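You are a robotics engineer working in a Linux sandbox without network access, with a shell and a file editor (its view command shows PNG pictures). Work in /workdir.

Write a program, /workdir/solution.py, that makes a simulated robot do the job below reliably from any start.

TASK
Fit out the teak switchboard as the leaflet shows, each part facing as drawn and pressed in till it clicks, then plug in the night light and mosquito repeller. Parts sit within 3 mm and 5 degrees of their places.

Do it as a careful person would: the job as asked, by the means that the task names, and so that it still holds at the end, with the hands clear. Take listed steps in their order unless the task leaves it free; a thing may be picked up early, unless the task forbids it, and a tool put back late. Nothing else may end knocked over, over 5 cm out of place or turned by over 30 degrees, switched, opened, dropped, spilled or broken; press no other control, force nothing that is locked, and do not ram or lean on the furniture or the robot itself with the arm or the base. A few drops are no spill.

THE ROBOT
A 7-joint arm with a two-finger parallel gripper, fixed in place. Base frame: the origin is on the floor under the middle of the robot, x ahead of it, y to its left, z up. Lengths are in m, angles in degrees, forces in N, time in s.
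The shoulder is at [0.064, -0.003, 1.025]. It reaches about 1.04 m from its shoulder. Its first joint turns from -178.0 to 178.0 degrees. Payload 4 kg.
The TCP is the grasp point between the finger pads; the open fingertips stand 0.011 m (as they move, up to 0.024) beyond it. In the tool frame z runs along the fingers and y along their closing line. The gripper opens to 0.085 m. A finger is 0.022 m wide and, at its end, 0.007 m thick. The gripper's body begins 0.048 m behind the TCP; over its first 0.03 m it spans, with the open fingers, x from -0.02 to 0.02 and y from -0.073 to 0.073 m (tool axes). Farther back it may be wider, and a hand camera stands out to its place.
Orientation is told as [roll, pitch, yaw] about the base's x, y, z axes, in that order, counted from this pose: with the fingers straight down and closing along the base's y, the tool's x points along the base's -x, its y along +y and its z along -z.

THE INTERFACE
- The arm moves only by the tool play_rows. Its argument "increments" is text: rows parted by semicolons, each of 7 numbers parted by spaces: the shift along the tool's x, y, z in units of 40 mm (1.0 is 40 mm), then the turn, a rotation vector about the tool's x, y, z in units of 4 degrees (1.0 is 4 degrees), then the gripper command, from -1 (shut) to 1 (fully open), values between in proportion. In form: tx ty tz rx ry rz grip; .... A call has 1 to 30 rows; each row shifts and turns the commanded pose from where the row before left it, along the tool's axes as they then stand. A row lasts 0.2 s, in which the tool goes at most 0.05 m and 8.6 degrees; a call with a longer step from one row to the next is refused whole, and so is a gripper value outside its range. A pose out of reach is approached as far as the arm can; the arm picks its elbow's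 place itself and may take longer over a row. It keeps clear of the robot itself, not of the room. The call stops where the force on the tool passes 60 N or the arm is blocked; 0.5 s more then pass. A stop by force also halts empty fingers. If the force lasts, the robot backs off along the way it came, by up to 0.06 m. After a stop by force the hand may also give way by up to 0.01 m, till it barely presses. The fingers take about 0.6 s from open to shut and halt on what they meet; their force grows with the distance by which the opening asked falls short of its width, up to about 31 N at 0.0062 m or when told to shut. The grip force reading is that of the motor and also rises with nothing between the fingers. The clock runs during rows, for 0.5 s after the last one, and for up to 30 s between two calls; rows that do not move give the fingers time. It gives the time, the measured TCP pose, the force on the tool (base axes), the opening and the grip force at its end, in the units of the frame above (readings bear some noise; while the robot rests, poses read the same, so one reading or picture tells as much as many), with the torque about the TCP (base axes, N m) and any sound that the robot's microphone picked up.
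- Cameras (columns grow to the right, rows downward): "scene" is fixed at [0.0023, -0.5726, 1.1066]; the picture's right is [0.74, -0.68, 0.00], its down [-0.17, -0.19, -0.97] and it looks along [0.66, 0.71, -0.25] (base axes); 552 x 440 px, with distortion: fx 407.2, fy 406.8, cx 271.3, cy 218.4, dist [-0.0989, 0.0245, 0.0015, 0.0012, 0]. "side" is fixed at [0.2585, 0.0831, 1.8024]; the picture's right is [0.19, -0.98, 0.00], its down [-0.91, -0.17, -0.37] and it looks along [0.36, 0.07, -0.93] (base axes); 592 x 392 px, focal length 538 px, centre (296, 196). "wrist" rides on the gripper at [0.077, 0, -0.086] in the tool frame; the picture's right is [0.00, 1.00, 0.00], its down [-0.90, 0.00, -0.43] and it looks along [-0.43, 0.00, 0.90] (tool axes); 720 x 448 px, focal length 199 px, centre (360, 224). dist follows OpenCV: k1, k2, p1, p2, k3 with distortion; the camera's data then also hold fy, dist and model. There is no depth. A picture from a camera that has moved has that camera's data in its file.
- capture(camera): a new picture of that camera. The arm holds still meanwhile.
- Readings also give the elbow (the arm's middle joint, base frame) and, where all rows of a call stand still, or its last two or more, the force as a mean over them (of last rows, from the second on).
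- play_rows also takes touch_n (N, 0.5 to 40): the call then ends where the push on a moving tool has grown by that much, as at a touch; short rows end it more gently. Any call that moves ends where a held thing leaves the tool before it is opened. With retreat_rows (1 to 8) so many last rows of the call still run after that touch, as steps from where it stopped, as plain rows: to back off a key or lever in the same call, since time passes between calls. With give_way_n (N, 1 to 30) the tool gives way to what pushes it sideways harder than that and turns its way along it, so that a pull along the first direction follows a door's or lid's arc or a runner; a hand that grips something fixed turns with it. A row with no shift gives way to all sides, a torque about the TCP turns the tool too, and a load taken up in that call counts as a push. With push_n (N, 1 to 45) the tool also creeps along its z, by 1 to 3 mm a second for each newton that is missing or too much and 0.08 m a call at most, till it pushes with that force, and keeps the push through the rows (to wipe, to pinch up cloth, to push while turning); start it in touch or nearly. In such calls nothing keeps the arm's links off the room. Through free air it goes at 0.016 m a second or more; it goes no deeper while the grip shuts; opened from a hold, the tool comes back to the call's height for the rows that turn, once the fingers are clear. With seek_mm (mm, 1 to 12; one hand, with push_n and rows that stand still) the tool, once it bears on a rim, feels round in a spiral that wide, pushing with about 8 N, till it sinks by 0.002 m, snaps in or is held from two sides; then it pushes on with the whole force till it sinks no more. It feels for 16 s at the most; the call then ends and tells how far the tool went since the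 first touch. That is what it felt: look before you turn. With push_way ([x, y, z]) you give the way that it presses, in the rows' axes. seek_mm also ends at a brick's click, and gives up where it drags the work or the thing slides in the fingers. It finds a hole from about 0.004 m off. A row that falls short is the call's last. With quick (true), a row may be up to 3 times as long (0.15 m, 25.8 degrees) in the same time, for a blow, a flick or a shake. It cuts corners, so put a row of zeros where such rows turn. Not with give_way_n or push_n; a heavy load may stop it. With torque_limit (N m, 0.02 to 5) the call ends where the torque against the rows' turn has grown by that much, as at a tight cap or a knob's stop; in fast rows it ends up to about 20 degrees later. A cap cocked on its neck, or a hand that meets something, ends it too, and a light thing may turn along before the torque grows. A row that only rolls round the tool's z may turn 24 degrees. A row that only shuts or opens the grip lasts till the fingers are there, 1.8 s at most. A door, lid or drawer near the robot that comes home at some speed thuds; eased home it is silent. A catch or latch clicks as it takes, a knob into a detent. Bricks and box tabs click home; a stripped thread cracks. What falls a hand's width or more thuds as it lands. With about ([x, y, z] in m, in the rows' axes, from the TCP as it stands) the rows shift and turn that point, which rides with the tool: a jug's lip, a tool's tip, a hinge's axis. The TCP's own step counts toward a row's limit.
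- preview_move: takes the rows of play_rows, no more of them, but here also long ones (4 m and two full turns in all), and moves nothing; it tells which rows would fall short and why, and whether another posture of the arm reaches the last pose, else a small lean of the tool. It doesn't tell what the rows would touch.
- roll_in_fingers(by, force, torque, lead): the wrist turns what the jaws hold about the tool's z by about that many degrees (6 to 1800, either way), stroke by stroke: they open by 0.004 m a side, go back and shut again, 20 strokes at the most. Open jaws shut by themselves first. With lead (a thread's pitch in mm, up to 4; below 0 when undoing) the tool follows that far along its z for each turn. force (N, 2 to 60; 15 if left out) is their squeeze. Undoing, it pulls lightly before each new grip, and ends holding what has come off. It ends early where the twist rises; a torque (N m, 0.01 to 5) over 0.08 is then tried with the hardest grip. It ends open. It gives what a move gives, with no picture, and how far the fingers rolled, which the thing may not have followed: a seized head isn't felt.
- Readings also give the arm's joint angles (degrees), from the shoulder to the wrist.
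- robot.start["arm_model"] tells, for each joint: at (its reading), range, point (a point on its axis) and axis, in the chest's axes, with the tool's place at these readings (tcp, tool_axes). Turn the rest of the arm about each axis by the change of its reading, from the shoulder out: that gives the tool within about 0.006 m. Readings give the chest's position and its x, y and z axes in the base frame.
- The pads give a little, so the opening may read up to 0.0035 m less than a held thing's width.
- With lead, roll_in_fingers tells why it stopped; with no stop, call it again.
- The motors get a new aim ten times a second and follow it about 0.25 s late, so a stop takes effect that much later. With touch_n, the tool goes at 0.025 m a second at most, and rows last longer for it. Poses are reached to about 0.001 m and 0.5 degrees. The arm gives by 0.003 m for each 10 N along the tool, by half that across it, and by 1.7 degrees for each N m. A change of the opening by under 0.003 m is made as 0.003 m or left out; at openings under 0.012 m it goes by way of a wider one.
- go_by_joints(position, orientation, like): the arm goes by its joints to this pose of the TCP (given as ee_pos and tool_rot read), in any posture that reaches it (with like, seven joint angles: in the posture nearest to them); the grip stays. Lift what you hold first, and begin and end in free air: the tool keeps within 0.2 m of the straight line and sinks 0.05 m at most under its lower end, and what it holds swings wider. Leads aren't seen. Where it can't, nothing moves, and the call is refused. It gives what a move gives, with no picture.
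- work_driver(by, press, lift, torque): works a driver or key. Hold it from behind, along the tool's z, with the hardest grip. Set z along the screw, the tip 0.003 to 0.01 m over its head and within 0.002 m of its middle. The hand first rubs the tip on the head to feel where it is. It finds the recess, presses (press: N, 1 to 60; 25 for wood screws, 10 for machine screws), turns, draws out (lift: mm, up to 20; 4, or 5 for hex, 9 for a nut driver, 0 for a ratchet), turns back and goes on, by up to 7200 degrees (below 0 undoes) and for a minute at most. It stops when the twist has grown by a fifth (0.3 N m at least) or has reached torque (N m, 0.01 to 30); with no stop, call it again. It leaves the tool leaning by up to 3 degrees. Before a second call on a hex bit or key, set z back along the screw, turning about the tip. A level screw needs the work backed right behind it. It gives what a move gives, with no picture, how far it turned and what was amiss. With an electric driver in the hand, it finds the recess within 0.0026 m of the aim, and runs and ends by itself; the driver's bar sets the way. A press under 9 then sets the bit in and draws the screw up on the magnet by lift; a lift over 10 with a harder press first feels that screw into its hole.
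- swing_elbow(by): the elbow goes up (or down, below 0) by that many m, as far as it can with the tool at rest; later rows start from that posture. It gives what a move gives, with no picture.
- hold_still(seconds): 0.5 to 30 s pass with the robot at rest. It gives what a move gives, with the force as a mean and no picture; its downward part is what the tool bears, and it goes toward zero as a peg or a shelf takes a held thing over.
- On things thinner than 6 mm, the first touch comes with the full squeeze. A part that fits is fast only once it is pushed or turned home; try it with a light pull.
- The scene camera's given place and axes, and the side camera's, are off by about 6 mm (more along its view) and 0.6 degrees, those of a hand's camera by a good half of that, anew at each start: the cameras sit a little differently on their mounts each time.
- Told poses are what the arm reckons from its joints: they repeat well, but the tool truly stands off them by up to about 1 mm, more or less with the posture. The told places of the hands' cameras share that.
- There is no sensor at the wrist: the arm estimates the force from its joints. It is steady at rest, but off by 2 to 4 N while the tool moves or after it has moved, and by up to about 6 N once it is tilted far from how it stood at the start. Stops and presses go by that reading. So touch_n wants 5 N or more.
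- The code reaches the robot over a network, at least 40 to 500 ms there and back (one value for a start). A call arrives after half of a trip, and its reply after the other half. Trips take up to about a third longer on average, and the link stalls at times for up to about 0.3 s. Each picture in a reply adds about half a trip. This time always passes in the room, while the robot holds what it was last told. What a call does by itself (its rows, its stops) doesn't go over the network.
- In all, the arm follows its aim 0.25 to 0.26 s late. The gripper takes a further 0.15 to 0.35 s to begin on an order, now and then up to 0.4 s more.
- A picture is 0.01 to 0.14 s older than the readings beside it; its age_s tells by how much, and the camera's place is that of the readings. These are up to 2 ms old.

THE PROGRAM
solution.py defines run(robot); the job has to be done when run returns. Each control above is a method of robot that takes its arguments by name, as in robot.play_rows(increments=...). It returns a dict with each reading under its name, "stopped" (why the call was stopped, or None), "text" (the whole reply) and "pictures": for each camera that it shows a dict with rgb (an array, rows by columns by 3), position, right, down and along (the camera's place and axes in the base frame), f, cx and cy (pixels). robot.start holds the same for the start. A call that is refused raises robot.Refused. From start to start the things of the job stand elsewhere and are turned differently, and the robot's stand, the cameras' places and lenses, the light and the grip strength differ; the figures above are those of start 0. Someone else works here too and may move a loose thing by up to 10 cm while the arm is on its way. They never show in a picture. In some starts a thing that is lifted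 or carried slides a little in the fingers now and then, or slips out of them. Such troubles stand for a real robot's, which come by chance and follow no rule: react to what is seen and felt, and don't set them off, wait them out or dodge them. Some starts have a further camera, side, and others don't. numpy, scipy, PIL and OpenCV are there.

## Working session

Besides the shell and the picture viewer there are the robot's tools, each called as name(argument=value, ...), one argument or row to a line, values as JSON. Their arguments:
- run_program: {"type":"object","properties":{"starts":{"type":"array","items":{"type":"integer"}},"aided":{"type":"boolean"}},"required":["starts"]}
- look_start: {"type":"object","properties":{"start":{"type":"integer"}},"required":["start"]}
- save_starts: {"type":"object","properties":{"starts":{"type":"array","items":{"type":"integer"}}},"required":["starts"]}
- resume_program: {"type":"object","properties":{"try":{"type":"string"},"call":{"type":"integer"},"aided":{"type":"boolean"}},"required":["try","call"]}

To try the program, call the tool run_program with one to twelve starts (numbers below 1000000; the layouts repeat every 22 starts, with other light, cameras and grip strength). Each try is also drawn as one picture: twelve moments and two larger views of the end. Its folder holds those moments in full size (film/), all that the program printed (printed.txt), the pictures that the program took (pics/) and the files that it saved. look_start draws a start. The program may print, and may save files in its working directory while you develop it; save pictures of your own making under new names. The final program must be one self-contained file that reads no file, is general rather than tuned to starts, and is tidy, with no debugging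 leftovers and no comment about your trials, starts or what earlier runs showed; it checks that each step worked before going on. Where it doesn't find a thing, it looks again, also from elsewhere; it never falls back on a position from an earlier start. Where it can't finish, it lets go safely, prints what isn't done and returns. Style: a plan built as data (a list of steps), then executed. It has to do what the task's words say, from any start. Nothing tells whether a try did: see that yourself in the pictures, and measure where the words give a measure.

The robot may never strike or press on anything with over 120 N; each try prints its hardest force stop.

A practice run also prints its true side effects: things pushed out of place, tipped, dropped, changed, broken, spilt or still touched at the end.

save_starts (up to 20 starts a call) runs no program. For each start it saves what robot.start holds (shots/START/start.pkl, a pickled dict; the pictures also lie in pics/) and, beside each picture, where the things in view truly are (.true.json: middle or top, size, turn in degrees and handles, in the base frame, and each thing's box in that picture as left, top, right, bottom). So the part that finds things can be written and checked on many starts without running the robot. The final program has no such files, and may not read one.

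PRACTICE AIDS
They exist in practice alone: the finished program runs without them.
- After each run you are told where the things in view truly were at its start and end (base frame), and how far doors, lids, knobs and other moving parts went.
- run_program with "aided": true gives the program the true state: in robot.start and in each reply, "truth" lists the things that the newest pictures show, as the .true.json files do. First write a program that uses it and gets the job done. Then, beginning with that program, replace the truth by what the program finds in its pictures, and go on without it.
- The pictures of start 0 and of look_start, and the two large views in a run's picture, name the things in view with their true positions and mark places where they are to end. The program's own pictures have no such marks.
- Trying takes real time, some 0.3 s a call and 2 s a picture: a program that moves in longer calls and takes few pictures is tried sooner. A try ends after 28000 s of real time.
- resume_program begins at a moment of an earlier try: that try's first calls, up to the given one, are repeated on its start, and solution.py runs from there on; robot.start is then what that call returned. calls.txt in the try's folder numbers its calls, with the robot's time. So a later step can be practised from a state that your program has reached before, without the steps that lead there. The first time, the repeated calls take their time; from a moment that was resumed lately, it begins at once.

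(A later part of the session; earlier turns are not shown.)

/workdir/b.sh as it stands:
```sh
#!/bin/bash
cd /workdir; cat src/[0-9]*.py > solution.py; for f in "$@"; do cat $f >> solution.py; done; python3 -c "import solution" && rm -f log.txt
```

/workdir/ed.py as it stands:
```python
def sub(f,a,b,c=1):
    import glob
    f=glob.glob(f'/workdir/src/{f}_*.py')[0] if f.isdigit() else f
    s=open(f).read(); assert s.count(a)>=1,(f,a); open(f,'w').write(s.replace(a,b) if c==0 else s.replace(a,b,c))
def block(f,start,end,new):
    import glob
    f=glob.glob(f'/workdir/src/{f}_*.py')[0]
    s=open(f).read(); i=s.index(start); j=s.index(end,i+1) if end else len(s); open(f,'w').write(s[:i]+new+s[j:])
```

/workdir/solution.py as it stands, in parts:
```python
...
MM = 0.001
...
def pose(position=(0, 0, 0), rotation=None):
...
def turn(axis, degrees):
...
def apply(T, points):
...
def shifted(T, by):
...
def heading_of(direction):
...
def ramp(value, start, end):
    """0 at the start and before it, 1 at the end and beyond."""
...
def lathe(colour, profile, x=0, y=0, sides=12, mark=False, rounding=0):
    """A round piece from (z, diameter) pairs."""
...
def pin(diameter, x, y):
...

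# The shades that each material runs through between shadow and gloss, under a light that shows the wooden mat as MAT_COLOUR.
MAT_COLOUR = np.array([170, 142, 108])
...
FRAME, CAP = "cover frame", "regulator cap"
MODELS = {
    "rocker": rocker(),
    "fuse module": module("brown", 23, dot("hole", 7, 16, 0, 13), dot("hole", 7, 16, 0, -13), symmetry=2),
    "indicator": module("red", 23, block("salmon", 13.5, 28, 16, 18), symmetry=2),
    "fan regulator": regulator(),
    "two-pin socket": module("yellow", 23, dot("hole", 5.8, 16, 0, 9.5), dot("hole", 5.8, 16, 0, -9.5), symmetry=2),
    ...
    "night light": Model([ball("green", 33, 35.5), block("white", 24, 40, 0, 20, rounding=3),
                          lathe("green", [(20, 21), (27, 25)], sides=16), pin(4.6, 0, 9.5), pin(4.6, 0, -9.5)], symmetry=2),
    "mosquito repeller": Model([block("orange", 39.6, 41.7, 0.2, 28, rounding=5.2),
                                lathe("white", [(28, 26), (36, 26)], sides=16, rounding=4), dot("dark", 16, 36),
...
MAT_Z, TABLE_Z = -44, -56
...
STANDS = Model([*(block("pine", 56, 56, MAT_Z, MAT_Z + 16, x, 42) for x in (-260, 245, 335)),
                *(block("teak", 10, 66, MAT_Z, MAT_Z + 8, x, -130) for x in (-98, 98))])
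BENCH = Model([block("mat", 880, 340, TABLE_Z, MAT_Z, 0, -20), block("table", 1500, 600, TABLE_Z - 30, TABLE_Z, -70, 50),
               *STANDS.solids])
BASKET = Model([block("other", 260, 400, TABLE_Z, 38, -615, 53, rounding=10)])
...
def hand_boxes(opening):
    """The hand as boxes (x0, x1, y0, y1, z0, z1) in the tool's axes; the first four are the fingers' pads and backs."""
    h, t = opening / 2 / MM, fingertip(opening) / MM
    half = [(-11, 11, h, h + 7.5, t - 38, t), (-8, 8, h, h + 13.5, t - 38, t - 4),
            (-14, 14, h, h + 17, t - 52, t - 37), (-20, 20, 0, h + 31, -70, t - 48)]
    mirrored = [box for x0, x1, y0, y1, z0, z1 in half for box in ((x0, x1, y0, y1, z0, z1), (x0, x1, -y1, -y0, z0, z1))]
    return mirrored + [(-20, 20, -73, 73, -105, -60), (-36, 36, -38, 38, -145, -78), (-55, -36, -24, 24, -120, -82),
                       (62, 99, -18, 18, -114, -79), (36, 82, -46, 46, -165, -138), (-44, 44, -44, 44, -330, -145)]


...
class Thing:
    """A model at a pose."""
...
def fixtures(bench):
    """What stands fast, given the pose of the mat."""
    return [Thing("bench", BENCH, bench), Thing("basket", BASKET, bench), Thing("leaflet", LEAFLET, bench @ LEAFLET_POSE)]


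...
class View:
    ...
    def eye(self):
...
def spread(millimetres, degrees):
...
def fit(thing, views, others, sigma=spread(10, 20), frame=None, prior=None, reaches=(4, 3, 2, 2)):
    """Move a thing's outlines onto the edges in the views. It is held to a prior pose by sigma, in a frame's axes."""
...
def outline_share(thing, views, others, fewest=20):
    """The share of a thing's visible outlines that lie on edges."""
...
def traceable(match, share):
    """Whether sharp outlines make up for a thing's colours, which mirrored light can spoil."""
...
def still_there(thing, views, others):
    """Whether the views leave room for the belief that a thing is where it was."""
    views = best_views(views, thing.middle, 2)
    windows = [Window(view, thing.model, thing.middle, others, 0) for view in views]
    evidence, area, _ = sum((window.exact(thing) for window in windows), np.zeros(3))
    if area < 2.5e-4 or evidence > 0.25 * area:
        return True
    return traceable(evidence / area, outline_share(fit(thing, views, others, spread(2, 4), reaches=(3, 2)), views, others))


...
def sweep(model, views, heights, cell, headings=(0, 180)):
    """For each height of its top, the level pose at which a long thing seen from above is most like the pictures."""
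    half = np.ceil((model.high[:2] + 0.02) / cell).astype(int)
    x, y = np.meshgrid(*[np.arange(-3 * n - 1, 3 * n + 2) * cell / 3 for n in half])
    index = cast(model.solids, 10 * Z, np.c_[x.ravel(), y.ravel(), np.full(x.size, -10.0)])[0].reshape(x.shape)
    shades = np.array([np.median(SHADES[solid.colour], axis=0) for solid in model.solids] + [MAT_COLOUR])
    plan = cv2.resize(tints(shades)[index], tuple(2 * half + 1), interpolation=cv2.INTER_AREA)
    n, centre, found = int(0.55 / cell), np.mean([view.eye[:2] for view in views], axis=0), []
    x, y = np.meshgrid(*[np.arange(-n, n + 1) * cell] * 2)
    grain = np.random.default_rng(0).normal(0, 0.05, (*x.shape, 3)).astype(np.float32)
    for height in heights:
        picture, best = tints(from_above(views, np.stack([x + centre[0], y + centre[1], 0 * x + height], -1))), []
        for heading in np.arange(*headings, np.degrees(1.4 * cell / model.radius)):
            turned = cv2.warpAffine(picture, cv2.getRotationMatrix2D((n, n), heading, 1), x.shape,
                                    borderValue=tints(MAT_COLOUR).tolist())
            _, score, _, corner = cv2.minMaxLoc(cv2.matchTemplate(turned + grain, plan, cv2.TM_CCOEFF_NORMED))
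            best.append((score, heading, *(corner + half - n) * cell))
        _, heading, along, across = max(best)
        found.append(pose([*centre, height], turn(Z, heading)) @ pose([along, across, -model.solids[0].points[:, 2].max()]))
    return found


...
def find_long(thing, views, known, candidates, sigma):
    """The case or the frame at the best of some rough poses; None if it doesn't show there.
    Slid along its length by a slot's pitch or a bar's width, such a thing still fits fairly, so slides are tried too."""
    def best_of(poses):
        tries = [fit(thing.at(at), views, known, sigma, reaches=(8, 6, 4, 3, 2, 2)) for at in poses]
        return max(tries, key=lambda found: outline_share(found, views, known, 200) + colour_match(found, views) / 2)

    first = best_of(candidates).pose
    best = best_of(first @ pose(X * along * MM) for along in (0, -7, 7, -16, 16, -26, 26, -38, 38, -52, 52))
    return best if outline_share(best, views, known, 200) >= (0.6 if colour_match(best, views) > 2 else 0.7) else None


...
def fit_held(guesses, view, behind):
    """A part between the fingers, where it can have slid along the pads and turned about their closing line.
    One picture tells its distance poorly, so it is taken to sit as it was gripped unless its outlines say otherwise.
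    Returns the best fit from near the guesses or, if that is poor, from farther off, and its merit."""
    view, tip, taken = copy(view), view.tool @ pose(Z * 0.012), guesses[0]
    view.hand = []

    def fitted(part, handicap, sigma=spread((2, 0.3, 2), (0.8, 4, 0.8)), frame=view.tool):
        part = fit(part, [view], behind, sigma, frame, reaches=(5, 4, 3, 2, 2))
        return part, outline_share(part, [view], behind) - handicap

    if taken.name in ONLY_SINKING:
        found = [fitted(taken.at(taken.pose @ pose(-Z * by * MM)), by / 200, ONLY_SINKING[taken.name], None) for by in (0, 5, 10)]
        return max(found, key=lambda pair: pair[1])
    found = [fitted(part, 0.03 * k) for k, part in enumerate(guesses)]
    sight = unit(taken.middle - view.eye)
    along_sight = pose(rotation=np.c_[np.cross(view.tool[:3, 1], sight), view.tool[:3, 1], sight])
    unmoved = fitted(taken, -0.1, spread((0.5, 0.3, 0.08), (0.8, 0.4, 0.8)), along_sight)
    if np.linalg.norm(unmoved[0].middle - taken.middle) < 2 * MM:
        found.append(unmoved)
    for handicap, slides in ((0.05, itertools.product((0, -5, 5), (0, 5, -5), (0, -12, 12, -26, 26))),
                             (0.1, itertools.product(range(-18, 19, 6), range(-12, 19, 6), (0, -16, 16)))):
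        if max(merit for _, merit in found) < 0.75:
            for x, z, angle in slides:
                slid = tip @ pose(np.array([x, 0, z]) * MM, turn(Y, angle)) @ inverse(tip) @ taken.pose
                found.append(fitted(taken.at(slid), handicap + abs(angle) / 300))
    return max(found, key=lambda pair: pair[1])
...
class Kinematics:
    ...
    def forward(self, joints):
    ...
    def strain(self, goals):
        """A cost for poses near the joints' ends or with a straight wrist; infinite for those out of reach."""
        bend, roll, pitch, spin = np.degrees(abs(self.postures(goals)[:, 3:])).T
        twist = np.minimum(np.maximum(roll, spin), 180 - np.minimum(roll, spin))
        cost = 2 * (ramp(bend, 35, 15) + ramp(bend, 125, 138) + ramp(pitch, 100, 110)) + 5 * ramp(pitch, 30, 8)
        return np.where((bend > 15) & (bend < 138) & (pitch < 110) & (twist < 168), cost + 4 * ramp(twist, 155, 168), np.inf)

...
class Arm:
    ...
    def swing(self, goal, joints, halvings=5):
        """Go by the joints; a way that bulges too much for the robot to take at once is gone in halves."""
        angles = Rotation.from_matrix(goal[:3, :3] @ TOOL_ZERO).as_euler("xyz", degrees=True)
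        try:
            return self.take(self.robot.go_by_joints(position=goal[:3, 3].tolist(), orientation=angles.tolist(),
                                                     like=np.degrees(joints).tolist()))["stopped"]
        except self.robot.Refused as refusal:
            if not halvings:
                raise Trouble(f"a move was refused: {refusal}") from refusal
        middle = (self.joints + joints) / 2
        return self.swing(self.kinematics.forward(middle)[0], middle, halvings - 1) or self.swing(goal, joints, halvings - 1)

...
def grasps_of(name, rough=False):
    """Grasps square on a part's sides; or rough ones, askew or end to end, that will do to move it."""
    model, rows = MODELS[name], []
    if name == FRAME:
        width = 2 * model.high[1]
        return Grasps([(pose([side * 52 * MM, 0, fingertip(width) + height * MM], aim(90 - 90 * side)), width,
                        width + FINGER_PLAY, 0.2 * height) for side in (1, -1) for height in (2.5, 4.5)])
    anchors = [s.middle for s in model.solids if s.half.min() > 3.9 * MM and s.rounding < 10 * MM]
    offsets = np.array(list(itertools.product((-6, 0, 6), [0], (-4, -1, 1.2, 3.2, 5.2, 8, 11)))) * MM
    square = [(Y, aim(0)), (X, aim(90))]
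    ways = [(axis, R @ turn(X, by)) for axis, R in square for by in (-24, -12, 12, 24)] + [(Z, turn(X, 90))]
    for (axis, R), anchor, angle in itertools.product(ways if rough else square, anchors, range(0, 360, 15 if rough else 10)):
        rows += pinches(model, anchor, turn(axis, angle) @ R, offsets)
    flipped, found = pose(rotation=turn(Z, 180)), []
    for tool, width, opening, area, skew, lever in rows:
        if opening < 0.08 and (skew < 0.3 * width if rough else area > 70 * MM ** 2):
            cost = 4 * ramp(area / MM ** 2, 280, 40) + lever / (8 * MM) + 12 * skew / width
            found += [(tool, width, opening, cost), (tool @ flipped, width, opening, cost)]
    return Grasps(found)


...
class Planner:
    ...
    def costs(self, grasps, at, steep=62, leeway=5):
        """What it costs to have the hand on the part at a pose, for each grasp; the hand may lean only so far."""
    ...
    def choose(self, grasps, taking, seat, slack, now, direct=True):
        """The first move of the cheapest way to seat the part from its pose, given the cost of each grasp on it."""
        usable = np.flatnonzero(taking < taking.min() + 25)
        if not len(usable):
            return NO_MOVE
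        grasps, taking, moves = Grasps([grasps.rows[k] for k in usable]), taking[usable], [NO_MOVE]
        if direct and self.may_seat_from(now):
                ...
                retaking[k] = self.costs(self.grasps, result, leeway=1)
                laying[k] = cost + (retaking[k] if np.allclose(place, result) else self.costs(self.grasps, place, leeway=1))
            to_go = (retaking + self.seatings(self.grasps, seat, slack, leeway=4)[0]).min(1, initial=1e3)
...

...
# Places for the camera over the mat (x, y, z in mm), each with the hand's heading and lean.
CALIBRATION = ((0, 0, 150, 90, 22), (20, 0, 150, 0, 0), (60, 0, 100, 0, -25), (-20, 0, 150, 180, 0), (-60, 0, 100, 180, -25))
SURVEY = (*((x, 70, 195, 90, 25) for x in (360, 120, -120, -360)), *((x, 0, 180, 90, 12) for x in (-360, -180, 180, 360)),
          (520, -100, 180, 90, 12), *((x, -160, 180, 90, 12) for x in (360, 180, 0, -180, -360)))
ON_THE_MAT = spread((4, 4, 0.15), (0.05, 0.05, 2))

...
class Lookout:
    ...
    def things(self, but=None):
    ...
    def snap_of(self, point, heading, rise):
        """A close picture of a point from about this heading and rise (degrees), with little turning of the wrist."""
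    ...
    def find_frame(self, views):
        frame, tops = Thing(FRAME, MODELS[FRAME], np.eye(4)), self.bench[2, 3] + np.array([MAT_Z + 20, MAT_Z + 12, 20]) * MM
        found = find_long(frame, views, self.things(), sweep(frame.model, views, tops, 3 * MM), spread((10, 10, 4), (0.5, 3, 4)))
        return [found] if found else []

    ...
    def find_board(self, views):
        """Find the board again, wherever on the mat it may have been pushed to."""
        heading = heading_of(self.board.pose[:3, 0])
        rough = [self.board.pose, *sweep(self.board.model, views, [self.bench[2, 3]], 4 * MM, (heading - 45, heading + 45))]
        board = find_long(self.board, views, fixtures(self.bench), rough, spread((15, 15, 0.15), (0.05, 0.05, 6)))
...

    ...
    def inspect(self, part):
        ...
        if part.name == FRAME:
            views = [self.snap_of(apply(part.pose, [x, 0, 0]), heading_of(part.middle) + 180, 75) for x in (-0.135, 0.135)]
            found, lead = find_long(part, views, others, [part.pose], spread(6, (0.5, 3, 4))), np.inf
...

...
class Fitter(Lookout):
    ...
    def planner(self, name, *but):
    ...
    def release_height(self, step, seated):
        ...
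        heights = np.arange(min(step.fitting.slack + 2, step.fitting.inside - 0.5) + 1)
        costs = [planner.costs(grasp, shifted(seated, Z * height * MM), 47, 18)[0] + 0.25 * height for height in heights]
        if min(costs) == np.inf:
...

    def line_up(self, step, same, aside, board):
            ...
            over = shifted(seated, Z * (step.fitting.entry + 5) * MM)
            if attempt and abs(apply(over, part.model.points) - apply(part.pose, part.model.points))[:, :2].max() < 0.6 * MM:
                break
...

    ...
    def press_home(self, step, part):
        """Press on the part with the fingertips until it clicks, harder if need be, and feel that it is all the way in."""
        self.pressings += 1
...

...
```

```bash
cd /workdir && export OMP_NUM_THREADS=1 && cp solution.py /tmp/before.py && python3 - <<'E'
from ed import *
sub('12',"# The shades that each material runs through between shadow and gloss, under a light that shows the wooden mat as MAT_COLOUR.","# Each material's shades from shadow to gloss, under a light that shows the wooden mat as MAT_COLOUR.")
sub('15','''lathe("green", [(20, 21), (27, 25)], sides=16), pin(4.6, 0, 9.5), pin(4.6, 0, -9.5)], symmetry=2),''','''lathe("green", [(20, 21), (27, 25)], sides=16),
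                          pin(4.6, 0, 9.5), pin(4.6, 0, -9.5)], symmetry=2),''')
sub('15','''0, -20), block("table", 1500, 600, TABLE_Z - 30, TABLE_Z, -70, 50),
               *STANDS.solids])''','''0, -20),
               block("table", 1500, 600, TABLE_Z - 30, TABLE_Z, -70, 50), *STANDS.solids])''')
sub('15','''in half for box in ((x0''','''in half
                for box in ((x0''')
sub('15','''Thing("basket", BASKET, bench), Thing("leaflet"''','''Thing("basket", BASKET, bench),
            Thing("leaflet"''')
sub('20','''    return traceable(evidence / area, outline_share(fit(thing, views, others, spread(2, 4), reaches=(3, 2)), views, others))''','''    fitted = fit(thing, views, others, spread(2, 4), reaches=(3, 2))
    return traceable(evidence / area, outline_share(fitted, views, others))''')
sub('20','''        found.append(pose([*centre, height], turn(Z, heading)) @ pose([along, across, -model.solids[0].points[:, 2].max()]))''','''        top = model.solids[0].points[:, 2].max()
        found.append(pose([*centre, height], turn(Z, heading)) @ pose([along, across, -top]))''')
sub('20',"Slid along its length by a slot's pitch or a bar's width, such a thing still fits fairly, so slides are tried too.","Slid lengthwise by a slot's pitch or a bar's width, such a thing still fits fairly, so slides are tried too.")
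sub('20','''ONLY_SINKING[taken.name], None) for by in (0, 5, 10)]''','''ONLY_SINKING[taken.name], None)
                 for by in (0, 5, 10)]''')
sub('30','''        return np.where((bend > 15) & (bend < 138) & (pitch < 110) & (twist < 168), cost + 4 * ramp(twist, 155, 168), np.inf)''','''        within = (bend > 15) & (bend < 138) & (pitch < 110) & (twist < 168)
        return np.where(within, cost + 4 * ramp(twist, 155, 168), np.inf)''')
sub('30','''        return self.swing(self.kinematics.forward(middle)[0], middle, halvings - 1) or self.swing(goal, joints, halvings - 1)''','''        stopped = self.swing(self.kinematics.forward(middle)[0], middle, halvings - 1)
        return stopped or self.swing(goal, joints, halvings - 1)''')
sub('40','''    for (axis, R), anchor, angle in itertools.product(ways if rough else square, anchors, range(0, 360, 15 if rough else 10)):''','''    angles = range(0, 360, 15 if rough else 10)
    for (axis, R), anchor, angle in itertools.product(ways if rough else square, anchors, angles):''')
sub('40','''                laying[k] = cost + (retaking[k] if np.allclose(place, result) else self.costs(self.grasps, place, leeway=1))''','''                topples = not np.allclose(place, result)
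                laying[k] = cost + (self.costs(self.grasps, place, leeway=1) if topples else retaking[k])''')
sub('50','''(60, 0, 100, 0, -25), (-20, 0, 150, 180, 0)''','''(60, 0, 100, 0, -25),
               (-20, 0, 150, 180, 0)''')
sub('50','''(360, 120, -120, -360)), *((x, 0, 180, 90, 12) for x in (-360, -180, 180, 360)),
          (520, -100, 180, 90, 12), *((x''','''(360, 120, -120, -360)),
          *((x, 0, 180, 90, 12) for x in (-360, -180, 180, 360)), (520, -100, 180, 90, 12),
          *((x''')
sub('50','''        frame, tops = Thing(FRAME, MODELS[FRAME], np.eye(4)), self.bench[2, 3] + np.array([MAT_Z + 20, MAT_Z + 12, 20]) * MM
        found = find_long(frame, views, self.things(), sweep(frame.model, views, tops, 3 * MM), spread((10, 10, 4), (0.5, 3, 4)))''','''        frame = Thing(FRAME, MODELS[FRAME], np.eye(4))
        rough = sweep(frame.model, views, self.bench[2, 3] + np.array([MAT_Z + 20, MAT_Z + 12, 20]) * MM, 3 * MM)
        found = find_long(frame, views, self.things(), rough, spread((10, 10, 4), (0.5, 3, 4)))''')
sub('50','''        heading = heading_of(self.board.pose[:3, 0])
        rough = [self.board.pose, *sweep(self.board.model, views, [self.bench[2, 3]], 4 * MM, (heading - 45, heading + 45))]''','''        headings = heading_of(self.board.pose[:3, 0]) + np.array([-45, 45])
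        rough = [self.board.pose, *sweep(self.board.model, views, [self.bench[2, 3]], 4 * MM, headings)]''')
sub('50','''            views = [self.snap_of(apply(part.pose, [x, 0, 0]), heading_of(part.middle) + 180, 75) for x in (-0.135, 0.135)]''','''            ends = apply(part.pose, [-0.135 * X, 0.135 * X])
            views = [self.snap_of(end, heading_of(part.middle) + 180, 75) for end in ends]''')
sub('60','''        costs = [planner.costs(grasp, shifted(seated, Z * height * MM), 47, 18)[0] + 0.25 * height for height in heights]''','''        costs = [planner.costs(grasp, shifted(seated, Z * up * MM), 47, 18)[0] + 0.25 * up for up in heights]''')
sub('60','''            if attempt and abs(apply(over, part.model.points) - apply(part.pose, part.model.points))[:, :2].max() < 0.6 * MM:''','''            amiss = abs(apply(over, part.model.points) - apply(part.pose, part.model.points))[:, :2].max()
            if attempt and amiss < 0.6 * MM:''')
sub('60',"Press on the part with the fingertips until it clicks, harder if need be, and feel that it is all the way in.","Press on the part with the fingertips until it clicks, harder if need be, and feel that it is right in.")
E
./b.sh && awk 'length>120' solution.py | wc -l; diff /tmp/before.py solution.py | grep '^>' | cut -c1-130; grep -nE "open\(|pickle|truth|print\(|start [0-9]|trial|DEV" solution.py; timeout 500 python3 t83.py 033_start223; python3 t80.py 034_start230 534 | head -2; cp -r src bak/src_1600
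```

```text
0
> # Each material's shades from shadow to gloss, under a light that shows the wooden mat as MAT_COLOUR.
>                           lathe("green", [(20, 21), (27, 25)], sides=16),
>                           pin(4.6, 0, 9.5), pin(4.6, 0, -9.5)], symmetry=2),
> BENCH = Model([block("mat", 880, 340, TABLE_Z, MAT_Z, 0, -20),
>                block("table", 1500, 600, TABLE_Z - 30, TABLE_Z, -70, 50), *STANDS.solids])
>     mirrored = [box for x0, x1, y0, y1, z0, z1 in half
>                 for box in ((x0, x1, y0, y1, z0, z1), (x0, x1, -y1, -y0, z0, z1))]
>     return [Thing("bench", BENCH, bench), Thing("basket", BASKET, bench),
>             Thing("leaflet", LEAFLET, bench @ LEAFLET_POSE)]
>     fitted = fit(thing, views, others, spread(2, 4), reaches=(3, 2))
>     return traceable(evidence / area, outline_share(fitted, views, others))
>         top = model.solids[0].points[:, 2].max()
>         found.append(pose([*centre, height], turn(Z, heading)) @ pose([along, across, -top]))
>     Slid lengthwise by a slot's pitch or a bar's width, such a thing still fits fairly, so slides are tried too."""
>         found = [fitted(taken.at(taken.pose @ pose(-Z * by * MM)), by / 200, ONLY_SINKING[taken.name], None)
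>                  for by in (0, 5, 10)]
>         within = (bend > 15) & (bend < 138) & (pitch < 110) & (twist < 168)
>         return np.where(within, cost + 4 * ramp(twist, 155, 168), np.inf)
>         stopped = self.swing(self.kinematics.forward(middle)[0], middle, halvings - 1)
>         return stopped or self.swing(goal, joints, halvings - 1)
>     angles = range(0, 360, 15 if rough else 10)
>     for (axis, R), anchor, angle in itertools.product(ways if rough else square, anchors, angles):
>                 topples = not np.allclose(place, result)
>                 laying[k] = cost + (self.costs(self.grasps, place, leeway=1) if topples else retaking[k])
> CALIBRATION = ((0, 0, 150, 90, 22), (20, 0, 150, 0, 0), (60, 0, 100, 0, -25),
>                (-20, 0, 150, 180, 0), (-60, 0, 100, 180, -25))
> SURVEY = (*((x, 70, 195, 90, 25) for x in (360, 120, -120, -360)),
>           *((x, 0, 180, 90, 12) for x in (-360, -180, 180, 360)), (520, -100, 180, 90, 12),
>           *((x, -160, 180, 90, 12) for x in (360, 180, 0, -180, -360)))
>         frame = Thing(FRAME, MODELS[FRAME], np.eye(4))
>         rough = sweep(frame.model, views, self.bench[2, 3] + np.array([MAT_Z + 20, MAT_Z + 12, 20]) * MM, 3 * MM)
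>         found = find_long(frame, views, self.things(), rough, spread((10, 10, 4), (0.5, 3, 4)))
>         headings = heading_of(self.board.pose[:3, 0]) + np.array([-45, 45])
>         rough = [self.board.pose, *sweep(self.board.model, views, [self.bench[2, 3]], 4 * MM, headings)]
>             ends = apply(part.pose, [-0.135 * X, 0.135 * X])
>             views = [self.snap_of(end, heading_of(part.middle) + 180, 75) for end in ends]
>         costs = [planner.costs(grasp, shifted(seated, Z * up * MM), 47, 18)[0] + 0.25 * up for up in heights]
>             amiss = abs(apply(over, part.model.points) - apply(part.pose, part.model.points))[:, :2].max()
>             if attempt and amiss < 0.6 * MM:
>         """Press on the part with the fingertips until it clicks, harder if need be, and feel that it is right in."""
1804:                print(f"{step.part}: {trouble}")
1844:        print(f"Stopped: {trouble}. Not done: {', '.join(step.part for step in to_do)}.")
033_start223 14 [ 0.1  0.  -0. ] 0.92 | [ 0.  -0.1  0. ] 0.94 | [ 0.2  0.  -0. ] 0.93 | LOST 4
0 [  -1.4 -130.1  -31.5] 0.767 [504, 93]
-7 [   5.2 -130.4  -29.8] 0.675 [535, 101]
```

run_program(
  starts=[5001,5002,5003,5004,5005,5006,5007,5008],
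)

```text
start 5001: the program ran to its end; ended at 1465 s after 652 calls; force stops 0; side effects: none; picture: runs/036_start5001/film.png
truly, at the start (base frame, m): rocker module middle [0.559, 0.346, 0.758], turned -9.0 degrees; rocker module middle [0.667, 0.47, 0.767], turned 0.0 degrees; rocker module middle [0.614, -0.128, 0.758], turned 6.0 degrees; rocker module middle [0.68, -0.148, 0.758], turned 146.0 degrees; fuse module middle [0.686, 0.36, 0.758], turned -4.0 degrees; indicator module middle [0.649, 0.537, 0.758], turned 126.0 degrees; fan regulator module middle [0.577, 0.49, 0.77], turned -90.0 degrees; two-pin module middle [0.503, -0.022, 0.75], turned 170.0 degrees; three-pin module middle [0.694, -0.075, 0.765], turned 41.0 degrees; cover frame middle [0.587, 0.14, 0.761], turned -90.0 degrees; porcelain fuse carrier middle [0.705, 0.432, 0.758], turned -175.0 degrees; regulator cap middle [0.505, 0.093, 0.748], turned 76.0 degrees; night light middle [0.759, -0.105, 0.782], turned -90.0 degrees; mosquito repeller middle [0.832, -0.211, 0.767], turned -40.0 degrees; teak switch case middle [0.717, 0.14, 0.769], turned -90.0 degrees; switchboard work board middle [0.697, 0.14, 0.749], turned -90.0 degrees
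truly, at the end (base frame, m): rocker module middle [0.718, 0.216, 0.791], turned -90.0 degrees; rocker module middle [0.718, 0.062, 0.791], turned -90.0 degrees; rocker module middle [0.718, 0.19, 0.791], turned -89.0 degrees; rocker module middle [0.718, 0.114, 0.791], turned -90.0 degrees; fuse module middle [0.718, 0.268, 0.789], turned -90.0 degrees; indicator module middle [0.718, 0.242, 0.79], turned -90.0 degrees; fan regulator module middle [0.718, 0.152, 0.795], turned -90.0 degrees; two-pin module middle [0.718, 0.088, 0.789], turned -91.0 degrees; three-pin module middle [0.718, 0.024, 0.789], turned -90.0 degrees; cover frame middle [0.718, 0.14, 0.797], turned 90.0 degrees; porcelain fuse carrier middle [0.718, 0.268, 0.812], turned -90.0 degrees; regulator cap middle [0.718, 0.152, 0.816], turned 94.0 degrees; night light middle [0.718, 0.088, 0.826], turned -91.0 degrees; mosquito repeller middle [0.718, 0.024, 0.818], turned -90.0 degrees; teak switch case middle [0.718, 0.14, 0.769], turned -90.0 degrees; switchboard work board middle [0.697, 0.14, 0.749], turned -90.0 degrees

start 5002: the program ran to its end; ended at 2228 s after 827 calls; force stops 0; side effects: none; picture: runs/036_start5002/film.png
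truly, at the start (base frame, m): rocker module middle [0.321, 0.586, 0.758], turned -115.0 degrees; rocker module middle [0.272, 0.557, 0.758], turned -119.0 degrees; rocker module middle [0.68, 0.065, 0.767], turned -45.0 degrees; rocker module middle [0.734, 0.026, 0.758], turned -138.0 degrees; fuse module middle [0.399, 0.525, 0.758], turned -120.0 degrees; indicator module middle [0.375, 0.43, 0.758], turned -67.0 degrees; fan regulator module middle [0.342, 0.495, 0.77], turned 55.0 degrees; two-pin module middle [0.638, 0.107, 0.765], turned -45.0 degrees; three-pin module middle [0.733, 0.174, 0.765], turned 77.0 degrees; cover frame middle [0.493, 0.266, 0.761], turned -45.0 degrees; porcelain fuse carrier middle [0.435, 0.631, 0.758], turned -111.0 degrees; regulator cap middle [0.764, -0.067, 0.756], turned 147.0 degrees; night light middle [0.589, 0.037, 0.749], turned -135.0 degrees; mosquito repeller middle [0.855, 0.09, 0.767], turned 14.0 degrees
truly, at the end (base frame, m): rocker module middle [0.532, 0.412, 0.791], turned -45.0 degrees; rocker module middle [0.604, 0.34, 0.791], turned -45.0 degrees; rocker module middle [0.641, 0.304, 0.791], turned -45.0 degrees; rocker module middle [0.55, 0.394, 0.791], turned -46.0 degrees; fuse module middle [0.495, 0.449, 0.789], turned 136.0 degrees; indicator module middle [0.513, 0.431, 0.79], turned 135.0 degrees; fan regulator module middle [0.577, 0.367, 0.794], turned -45.0 degrees; two-pin module middle [0.622, 0.322, 0.789], turned -45.0 degrees; three-pin module middle [0.667, 0.277, 0.789], turned -45.0 degrees; cover frame middle [0.585, 0.359, 0.797], turned 135.0 degrees; porcelain fuse carrier middle [0.495, 0.45, 0.812], turned 136.0 degrees; regulator cap middle [0.577, 0.367, 0.816],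 turned -39.0 degrees; night light middle [0.623, 0.322, 0.826], turned -45.0 degrees; mosquito repeller middle [0.668, 0.277, 0.818], turned -46.0 degrees; teak switch case middle [0.585, 0.359, 0.769], turned -45.0 degrees; switchboard work board middle [0.571, 0.344, 0.749], turned -45.0 degrees
night light: the night light may not be home
night light: the night light is not where it was
night light: the night light is nowhere to be seen

start 5003: the program ran to its end; ended at 1643 s after 675 calls; force stops 0; side effects: none; picture: runs/036_start5003/film.png
truly, at the start (base frame, m): rocker module middle [0.527, 0.315, 0.767], turned -90.0 degrees; rocker module middle [0.66, 0.431, 0.758], turned 82.0 degrees; rocker module middle [0.527, -0.235, 0.767], turned -90.0 degrees; rocker module middle [0.628, -0.327, 0.758], turned 152.0 degrees; fuse module middle [0.512, 0.436, 0.758], turned 82.0 degrees; indicator module middle [0.767, 0.11, 0.758], turned -33.0 degrees; fan regulator module middle [0.558, 0.375, 0.77], turned 26.0 degrees; two-pin module middle [0.457, -0.153, 0.751], turned 177.0 degrees; three-pin module middle [0.59, -0.173, 0.765], turned -47.0 degrees; cover frame middle [0.537, 0.04, 0.761], turned -90.0 degrees; porcelain fuse carrier middle [0.738, 0.348, 0.758], turned 76.0 degrees; regulator cap middle [0.484, -0.294, 0.756], turned -173.0 degrees; night light middle [0.709, -0.205, 0.782], turned -90.0 degrees; mosquito repeller middle [0.736, -0.373, 0.767], turned 132.0 degrees; teak switch case middle [0.667, 0.04, 0.769], turned -90.0 degrees; switchboard work board middle [0.647, 0.04, 0.749], turned -90.0 degrees
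truly, at the end (base frame, m): rocker module middle [0.667, 0.014, 0.791], turned -90.0 degrees; rocker module middle [0.667, 0.116, 0.791], turned -89.0 degrees; rocker module middle [0.667, 0.09, 0.791], turned -90.0 degrees; rocker module middle [0.667, -0.038, 0.791], turned -90.0 degrees; fuse module middle [0.667, 0.168, 0.789], turned -89.0 degrees; indicator module middle [0.667, 0.142, 0.79], turned -89.0 degrees; fan regulator module middle [0.667, 0.052, 0.794], turned -90.0 degrees; two-pin module middle [0.667, -0.012, 0.789], turned -90.0 degrees; three-pin module middle [0.668, -0.076, 0.789], turned -90.0 degrees; cover frame middle [0.667, 0.04, 0.797], turned 90.0 degrees; porcelain fuse carrier middle [0.668, 0.168, 0.812], turned -89.0 degrees; regulator cap middle [0.667, 0.052, 0.816], turned 127.0 degrees; night light middle [0.668, -0.012, 0.826], turned -90.0 degrees; mosquito repeller middle [0.668, -0.076, 0.818], turned -90.0 degrees; teak switch case middle [0.667, 0.04, 0.769], turned -90.0 degrees; switchboard work board middle [0.647, 0.04, 0.749], turned -90.0 degrees
rocker: the rocker is not where it was

start 5004: the program ran to its end; ended at 1536 s after 679 calls; force stops 0; side effects: none; picture: runs/036_start5004/film.png
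truly, at the start (base frame, m): rocker module middle [0.469, 0.473, 0.758], turned 150.0 degrees; rocker module middle [0.554, 0.443, 0.758], turned -152.0 degrees; rocker module middle [0.397, -0.034, 0.754], turned -177.0 degrees; rocker module middle [0.482, -0.31, 0.758], turned 37.0 degrees; fuse module middle [0.558, 0.381, 0.758], turned -82.0 degrees; indicator module middle [0.507, 0.321, 0.758], turned 79.0 degrees; fan regulator module middle [0.597, 0.303, 0.77], turned -93.0 degrees; two-pin module middle [0.447, -0.175, 0.758], turned 59.0 degrees; three-pin module middle [0.519, -0.152, 0.765], turned -94.0 degrees; cover frame middle [0.487, 0.09, 0.761], turned -90.0 degrees; porcelain fuse carrier middle [0.618, 0.437, 0.758], turned -110.0 degrees; regulator cap middle [0.558, -0.321, 0.756], turned 110.0 degrees; night light middle [0.659, -0.155, 0.782], turned -90.0 degrees; mosquito repeller middle [0.739, -0.258, 0.767], turned 54.0 degrees; teak switch case middle [0.617, 0.09, 0.769], turned -90.0 degrees; switchboard work board middle [0.597, 0.09, 0.749], turned -90.0 degrees
truly, at the end (base frame, m): rocker module middle [0.617, 0.064, 0.791], turned -91.0 degrees; rocker module middle [0.617, 0.14, 0.791], turned -90.0 degrees; rocker module middle [0.617, 0.012, 0.791], turned -90.0 degrees; rocker module middle [0.617, 0.166, 0.791], turned -89.0 degrees; fuse module middle [0.617, 0.218, 0.789], turned 90.0 degrees; indicator module middle [0.617, 0.192, 0.79], turned -91.0 degrees; fan regulator module middle [0.617, 0.102, 0.794], turned -90.0 degrees; two-pin module middle [0.617, 0.038, 0.789], turned 90.0 degrees; three-pin module middle [0.617, -0.026, 0.789], turned -90.0 degrees; cover frame middle [0.617, 0.09, 0.797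], turned 90.0 degrees; porcelain fuse carrier middle [0.618, 0.218, 0.812], turned -90.0 degrees; regulator cap middle [0.617, 0.102, 0.816], turned 53.0 degrees; night light middle [0.618, 0.038, 0.826], turned -90.0 degrees; mosquito repeller middle [0.618, -0.026, 0.818], turned -90.0 degrees; teak switch case middle [0.617, 0.09, 0.769], turned -90.0 degrees; switchboard work board middle [0.597, 0.09, 0.749], turned -90.0 degrees

start 5005: the program ran to its end; ended at 1499 s after 648 calls; force stops 0; side effects: none; picture: runs/036_start5005/film.png
truly, at the start (base frame, m): rocker module middle [0.501, 0.53, 0.758], turned -79.0 degrees; rocker module middle [0.581, 0.391, 0.758], turned -148.0 degrees; rocker module middle [0.477, -0.135, 0.767], turned -90.0 degrees; rocker module middle [0.412, 0.117, 0.754], turned -166.0 degrees; fuse module middle [0.726, 0.177, 0.758], turned -64.0 degrees; indicator module middle [0.477, 0.355, 0.766], turned -90.0 degrees; fan regulator module middle [0.486, 0.465, 0.77], turned -90.0 degrees; two-pin module middle [0.477, -0.075, 0.765], turned -90.0 degrees; three-pin module middle [0.549, -0.11, 0.765], turned 80.0 degrees; cover frame middle [0.487, 0.14, 0.761], turned -90.0 degrees; porcelain fuse carrier middle [0.625, 0.545, 0.758], turned 44.0 degrees; regulator cap middle [0.482, -0.26, 0.756], turned -177.0 degrees; night light middle [0.659, -0.105, 0.782], turned -90.0 degrees; mosquito repeller middle [0.622, -0.337, 0.756], turned -91.0 degrees; teak switch case middle [0.617, 0.14, 0.769], turned -90.0 degrees
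truly, at the end (base frame, m): rocker module middle [0.617, 0.114, 0.791], turned -90.0 degrees; rocker module middle [0.617, 0.216, 0.791], turned -90.0 degrees; rocker module middle [0.617, 0.062, 0.791], turned -90.0 degrees; rocker module middle [0.617, 0.19, 0.791], turned -90.0 degrees; fuse module middle [0.617, 0.268, 0.789], turned -90.0 degrees; indicator module middle [0.617, 0.242, 0.79], turned -90.0 degrees; fan regulator module middle [0.617, 0.152, 0.794], turned -90.0 degrees; two-pin module middle [0.617, 0.088, 0.789], turned 90.0 degrees; three-pin module middle [0.617, 0.024, 0.789], turned -90.0 degrees; cover frame middle [0.617, 0.14, 0.797], turned 90.0 degrees; porcelain fuse carrier middle [0.618, 0.268, 0.812], turned -90.0 degrees; regulator cap middle [0.617, 0.152, 0.816], turned 121.0 degrees; night light middle [0.618, 0.088, 0.826], turned -90.0 degrees; mosquito repeller middle [0.617, 0.024, 0.818], turned -90.0 degrees; teak switch case middle [0.617, 0.14, 0.769], turned -90.0 degrees; switchboard work board middle [0.597, 0.14, 0.749], turned -90.0 degrees

start 5006: the program ran to its end; ended at 1931 s after 759 calls; force stops 0; side effects: none; picture: runs/036_start5006/film.png
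truly, at the start (base frame, m): rocker module middle [0.577, 0.365, 0.767], turned -90.0 degrees; rocker module middle [0.694, 0.389, 0.758], turned 128.0 degrees; rocker module middle [0.577, -0.185, 0.767], turned -90.0 degrees; rocker module middle [0.519, -0.016, 0.756], turned -169.0 degrees; fuse module middle [0.649, 0.326, 0.758], turned 8.0 degrees; indicator module middle [0.577, 0.305, 0.766], turned -90.0 degrees; fan regulator module middle [0.664, 0.461, 0.77], turned -178.0 degrees; two-pin module middle [0.598, -0.119, 0.758], turned 132.0 degrees; three-pin module middle [0.693, -0.146, 0.765], turned -106.0 degrees; cover frame middle [0.587, 0.09, 0.761], turned -90.0 degrees; porcelain fuse carrier middle [0.717, 0.314, 0.758], turned -151.0 degrees; regulator cap middle [0.606, -0.374, 0.748], turned -176.0 degrees; night light middle [0.513, -0.075, 0.755], turned 180.0 degrees; mosquito repeller middle [0.731, -0.33, 0.767], turned -154.0 degrees
truly, at the end (base frame, m): rocker module middle [0.718, 0.14, 0.791], turned -90.0 degrees; rocker module middle [0.718, 0.064, 0.791], turned -89.0 degrees; rocker module middle [0.718, 0.012, 0.791], turned -90.0 degrees; rocker module middle [0.718, 0.166, 0.791], turned -91.0 degrees; fuse module middle [0.718, 0.218, 0.789], turned -90.0 degrees; indicator module middle [0.718, 0.192, 0.79], turned 91.0 degrees; fan regulator module middle [0.718, 0.102, 0.794], turned -90.0 degrees; two-pin module middle [0.718, 0.038, 0.789], turned -90.0 degrees; three-pin module middle [0.718, -0.026, 0.789], turned -90.0 degrees; cover frame middle [0.718, 0.09, 0.797], turned 90.0 degrees; porcelain fuse carrier middle [0.718, 0.218, 0.812], turned -90.0 degrees; regulator cap middle [0.718, 0.102,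 0.816], turned 102.0 degrees; night light middle [0.718, 0.038, 0.826], turned -90.0 degrees; mosquito repeller middle [0.718, -0.026, 0.818], turned -90.0 degrees; teak switch case middle [0.718, 0.09, 0.769], turned -90.0 degrees; switchboard work board middle [0.697, 0.09, 0.749], turned -90.0 degrees
rocker: the indicator is not where it was

start 5007: the program ran to its end; ended at 1509 s after 675 calls; force stops 0; side effects: none; picture: runs/036_start5007/film.png
truly, at the start (base frame, m): rocker module middle [0.527, 0.315, 0.767], turned -90.0 degrees; rocker module middle [0.641, 0.399, 0.758], turned 84.0 degrees; rocker module middle [0.546, -0.204, 0.758], turned 43.0 degrees; rocker module middle [0.464, -0.279, 0.754], turned 180.0 degrees; fuse module middle [0.588, 0.262, 0.758], turned -160.0 degrees; indicator module middle [0.527, 0.255, 0.766], turned -90.0 degrees; fan regulator module middle [0.542, 0.37, 0.77], turned -161.0 degrees; two-pin module middle [0.462, -0.083, 0.753], turned 170.0 degrees; three-pin module middle [0.617, -0.195, 0.765], turned -90.0 degrees; cover frame middle [0.537, 0.04, 0.761], turned -90.0 degrees; porcelain fuse carrier middle [0.662, 0.339, 0.758], turned -51.0 degrees; regulator cap middle [0.623, -0.348, 0.756], turned -46.0 degrees; night light middle [0.466, -0.217, 0.756], turned 180.0 degrees; mosquito repeller middle [0.699, -0.373, 0.767], turned -46.0 degrees; teak switch case middle [0.667, 0.04, 0.769], turned -90.0 degrees; switchboard work board middle [0.647, 0.04, 0.749], turned -90.0 degrees
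truly, at the end (base frame, m): rocker module middle [0.668, -0.038, 0.791], turned -90.0 degrees; rocker module middle [0.667, 0.116, 0.791], turned -90.0 degrees; rocker module middle [0.668, 0.09, 0.791], turned -90.0 degrees; rocker module middle [0.667, 0.014, 0.791], turned -90.0 degrees; fuse module middle [0.668, 0.168, 0.789], turned -90.0 degrees; indicator module middle [0.668, 0.142, 0.79], turned -90.0 degrees; fan regulator module middle [0.668, 0.052, 0.795], turned -90.0 degrees; two-pin module middle [0.668, -0.012, 0.789], turned 89.0 degrees; three-pin module middle [0.668, -0.076, 0.789], turned -90.0 degrees; cover frame middle [0.668, 0.04, 0.797], turned 90.0 degrees; porcelain fuse carrier middle [0.668, 0.168, 0.812], turned -90.0 degrees; regulator cap middle [0.668, 0.052, 0.816], turned -109.0 degrees; night light middle [0.668, -0.012, 0.826], turned 89.0 degrees; mosquito repeller middle [0.668, -0.076, 0.818], turned -90.0 degrees; teak switch case middle [0.668, 0.04, 0.769], turned -90.0 degrees; switchboard work board middle [0.647, 0.04, 0.749], turned -90.0 degrees

start 5008: the program ran to its end; ended at 1567 s after 656 calls; force stops 0; side effects: none; picture: runs/036_start5008/film.png
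truly, at the start (base frame, m): rocker module middle [0.476, 0.343, 0.758], turned -20.0 degrees; rocker module middle [0.567, 0.47, 0.767], turned 0.0 degrees; rocker module middle [0.429, -0.133, 0.758], turned 158.0 degrees; rocker module middle [0.463, -0.293, 0.758], turned 156.0 degrees; fuse module middle [0.532, 0.537, 0.758], turned 162.0 degrees; indicator module middle [0.74, 0.127, 0.758], turned 41.0 degrees; fan regulator module middle [0.475, 0.438, 0.77], turned -153.0 degrees; two-pin module middle [0.429, -0.073, 0.758], turned -94.0 degrees; three-pin module middle [0.567, -0.095, 0.765], turned -90.0 degrees; cover frame middle [0.487, 0.14, 0.761], turned -90.0 degrees; porcelain fuse carrier middle [0.626, 0.485, 0.758], turned 14.0 degrees; regulator cap middle [0.564, -0.263, 0.756], turned 21.0 degrees; night light middle [0.659, -0.105, 0.782], turned -90.0 degrees; mosquito repeller middle [0.743, -0.188, 0.767], turned -86.0 degrees; teak switch case middle [0.617, 0.14, 0.769], turned -90.0 degrees; switchboard work board middle [0.597, 0.14, 0.749], turned -90.0 degrees
truly, at the end (base frame, m): rocker module middle [0.617, 0.216, 0.791], turned -89.0 degrees; rocker module middle [0.617, 0.062, 0.791], turned -90.0 degrees; rocker module middle [0.617, 0.114, 0.791], turned -90.0 degrees; rocker module middle [0.617, 0.19, 0.791], turned -90.0 degrees; fuse module middle [0.617, 0.268, 0.789], turned -90.0 degrees; indicator module middle [0.617, 0.242, 0.79], turned 90.0 degrees; fan regulator module middle [0.617, 0.152, 0.794], turned -90.0 degrees; two-pin module middle [0.617, 0.088, 0.789], turned 90.0 degrees; three-pin module middle [0.617, 0.024, 0.789], turned -90.0 degrees; cover frame middle [0.617, 0.14, 0.797], turned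 90.0 degrees; porcelain fuse carrier middle [0.618, 0.268, 0.812], turned -90.0 degrees; regulator cap middle [0.617, 0.152, 0.816], turned -39.0 degrees; night light middle [0.618, 0.088, 0.826], turned 90.0 degrees; mosquito repeller middle [0.617, 0.024, 0.818], turned -90.0 degrees; teak switch case middle [0.617, 0.14, 0.769], turned -90.0 degrees; switchboard work board middle [0.597, 0.14, 0.749], turned -90.0 degrees
```

```bash
cd /workdir; cp solution.py bak/solution_036.py; cd runs/036_start5002; cat printed.txt; ls pics | grep -c png; ls pics | grep png | tail -70 | tr '\n' ' '; grep capture calls.txt | tail -70 | awk '{printf "%s:%s ",$1,$2}'; cat /workdir/grid.py
```

```text
night light: the night light may not be home
night light: the night light is not where it was
night light: the night light is nowhere to be seen
202
627_wrist.png 630_wrist.png 632_wrist.png 647_wrist.png 651_wrist.png 653_wrist.png 656_wrist.png 661_wrist.png 669_wrist.png 672_wrist.png 676_wrist.png 680_wrist.png 690_wrist.png 692_wrist.png 696_wrist.png 700_wrist.png 702_wrist.png 704_wrist.png 708_wrist.png 710_wrist.png 712_wrist.png 714_wrist.png 716_wrist.png 718_wrist.png 720_wrist.png 722_wrist.png 724_wrist.png 726_wrist.png 729_wrist.png 731_wrist.png 733_wrist.png 735_wrist.png 737_wrist.png 739_wrist.png 742_wrist.png 744_wrist.png 746_wrist.png 749_wrist.png 751_wrist.png 753_wrist.png 755_wrist.png 757_wrist.png 761_wrist.png 763_wrist.png 769_wrist.png 773_wrist.png 782_wrist.png 784_wrist.png 787_wrist.png 791_wrist.png 793_wrist.png 797_wrist.png 803_wrist.png 807_wrist.png 809_wrist.png 811_wrist.png 814_wrist.png 820_wrist.png 828_wrist.png 830_wrist.png 835_wrist.png 840_wrist.png 848_wrist.png 857_wrist.png 864_wrist.png 868_wrist.png 871_wrist.png 878_wrist.png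 882_wrist.png 887_wrist.png 571:1555.1 574:1562.5 576:1566.5 590:1597.1 594:1607.0 596:1611.1 599:1618.8 604:1634.1 612:1652.7 614:1656.8 618:1666.5 622:1676.3 632:1706.4 634:1712.5 638:1722.2 642:1733.3 644:1737.5 646:1741.4 649:1746.5 651:1749.1 653:1753.1 655:1758.2 657:1762.0 659:1765.6 661:1769.4 663:1772.8 665:1776.7 667:1780.2 670:1802.2 672:1805.9 674:1810.0 676:1813.3 678:1816.3 680:1820.4 683:1827.9 685:1831.3 687:1834.7 689:1838.9 691:1842.2 693:1846.1 695:1849.9 697:1853.2 701:1884.0 703:1888.2 709:1907.2 713:1918.1 721:1937.1 723:1940.5 726:1945.6 730:1955.2 732:1959.0 736:1968.7 742:1983.6 746:1991.2 748:1993.9 750:1996.5 753:2019.5 759:2035.0 766:2050.0 768:2053.9 773:2067.1 778:2097.1 786:2116.0 795:2142.3 801:2162.0 805:2172.7 808:2184.6 815:2200.9 819:2211.0 824:2224.0 import sys
from PIL import Image
# usage: grid.py out scale cols files...
out,sc,cols=sys.argv[1],float(sys.argv[2]),int(sys.argv[3]); fs=sys.argv[4:]
ims=[]
for f in fs:
    crop=None
    if ':' in f: f,c=f.split(':'); crop=tuple(map(int,c.split(',')))
    im=Image.open(f).convert('RGB')
    if crop: im=im.crop(crop)
    ims.append(im.resize((int(im.width*sc),int(im.height*sc)),Image.BICUBIC))
w=max(i.width for i in ims); h=max(i.height for i in ims)
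W=Image.new('RGB',(w*cols,h*((len(ims)+cols-1)//cols)))
for k,i in enumerate(ims): W.paste(i,((k%cols)*w,(k//cols)*h))
W.save(out)
```

```bash
cd /workdir && P=runs/036_start5002/pics; python3 grid.py v/a.png 0.62 4 $(for n in 676 680 690 692 696 700 702 704 708 710 761 763 769 773 782 784; do echo $P/${n}_wrist.png; done); sed -n 618,650p runs/036_start5002/calls.txt | tr '\n' ';'
```

```text
618 1666.5 s capture;619 1670.1 s play_rows;620 1672.9 s play_rows;621 1675.9 s play_rows;622 1676.3 s capture;623 1685.1 s play_rows;624 1688.6 s play_rows;625 1692.0 s play_rows;626 1693.5 s play_rows;627 1695.7 s play_rows;628 1697.2 s play_rows;629 1699.2 s play_rows;630 1703.8 s play_rows;631 1706.0 s play_rows;632 1706.4 s capture;633 1712.1 s play_rows;634 1712.5 s capture;635 1714.4 s play_rows;636 1719.6 s play_rows;637 1721.7 s play_rows;638 1722.2 s capture;639 1725.6 s play_rows;640 1731.2 s play_rows;641 1732.9 s play_rows;642 1733.3 s capture;643 1737.0 s play_rows;644 1737.5 s capture;645 1740.9 s play_rows;646 1741.4 s capture;647 1744.7 s play_rows;648 1746.0 s play_rows;649 1746.5 s capture;650 1748.6 s play_rows;
```

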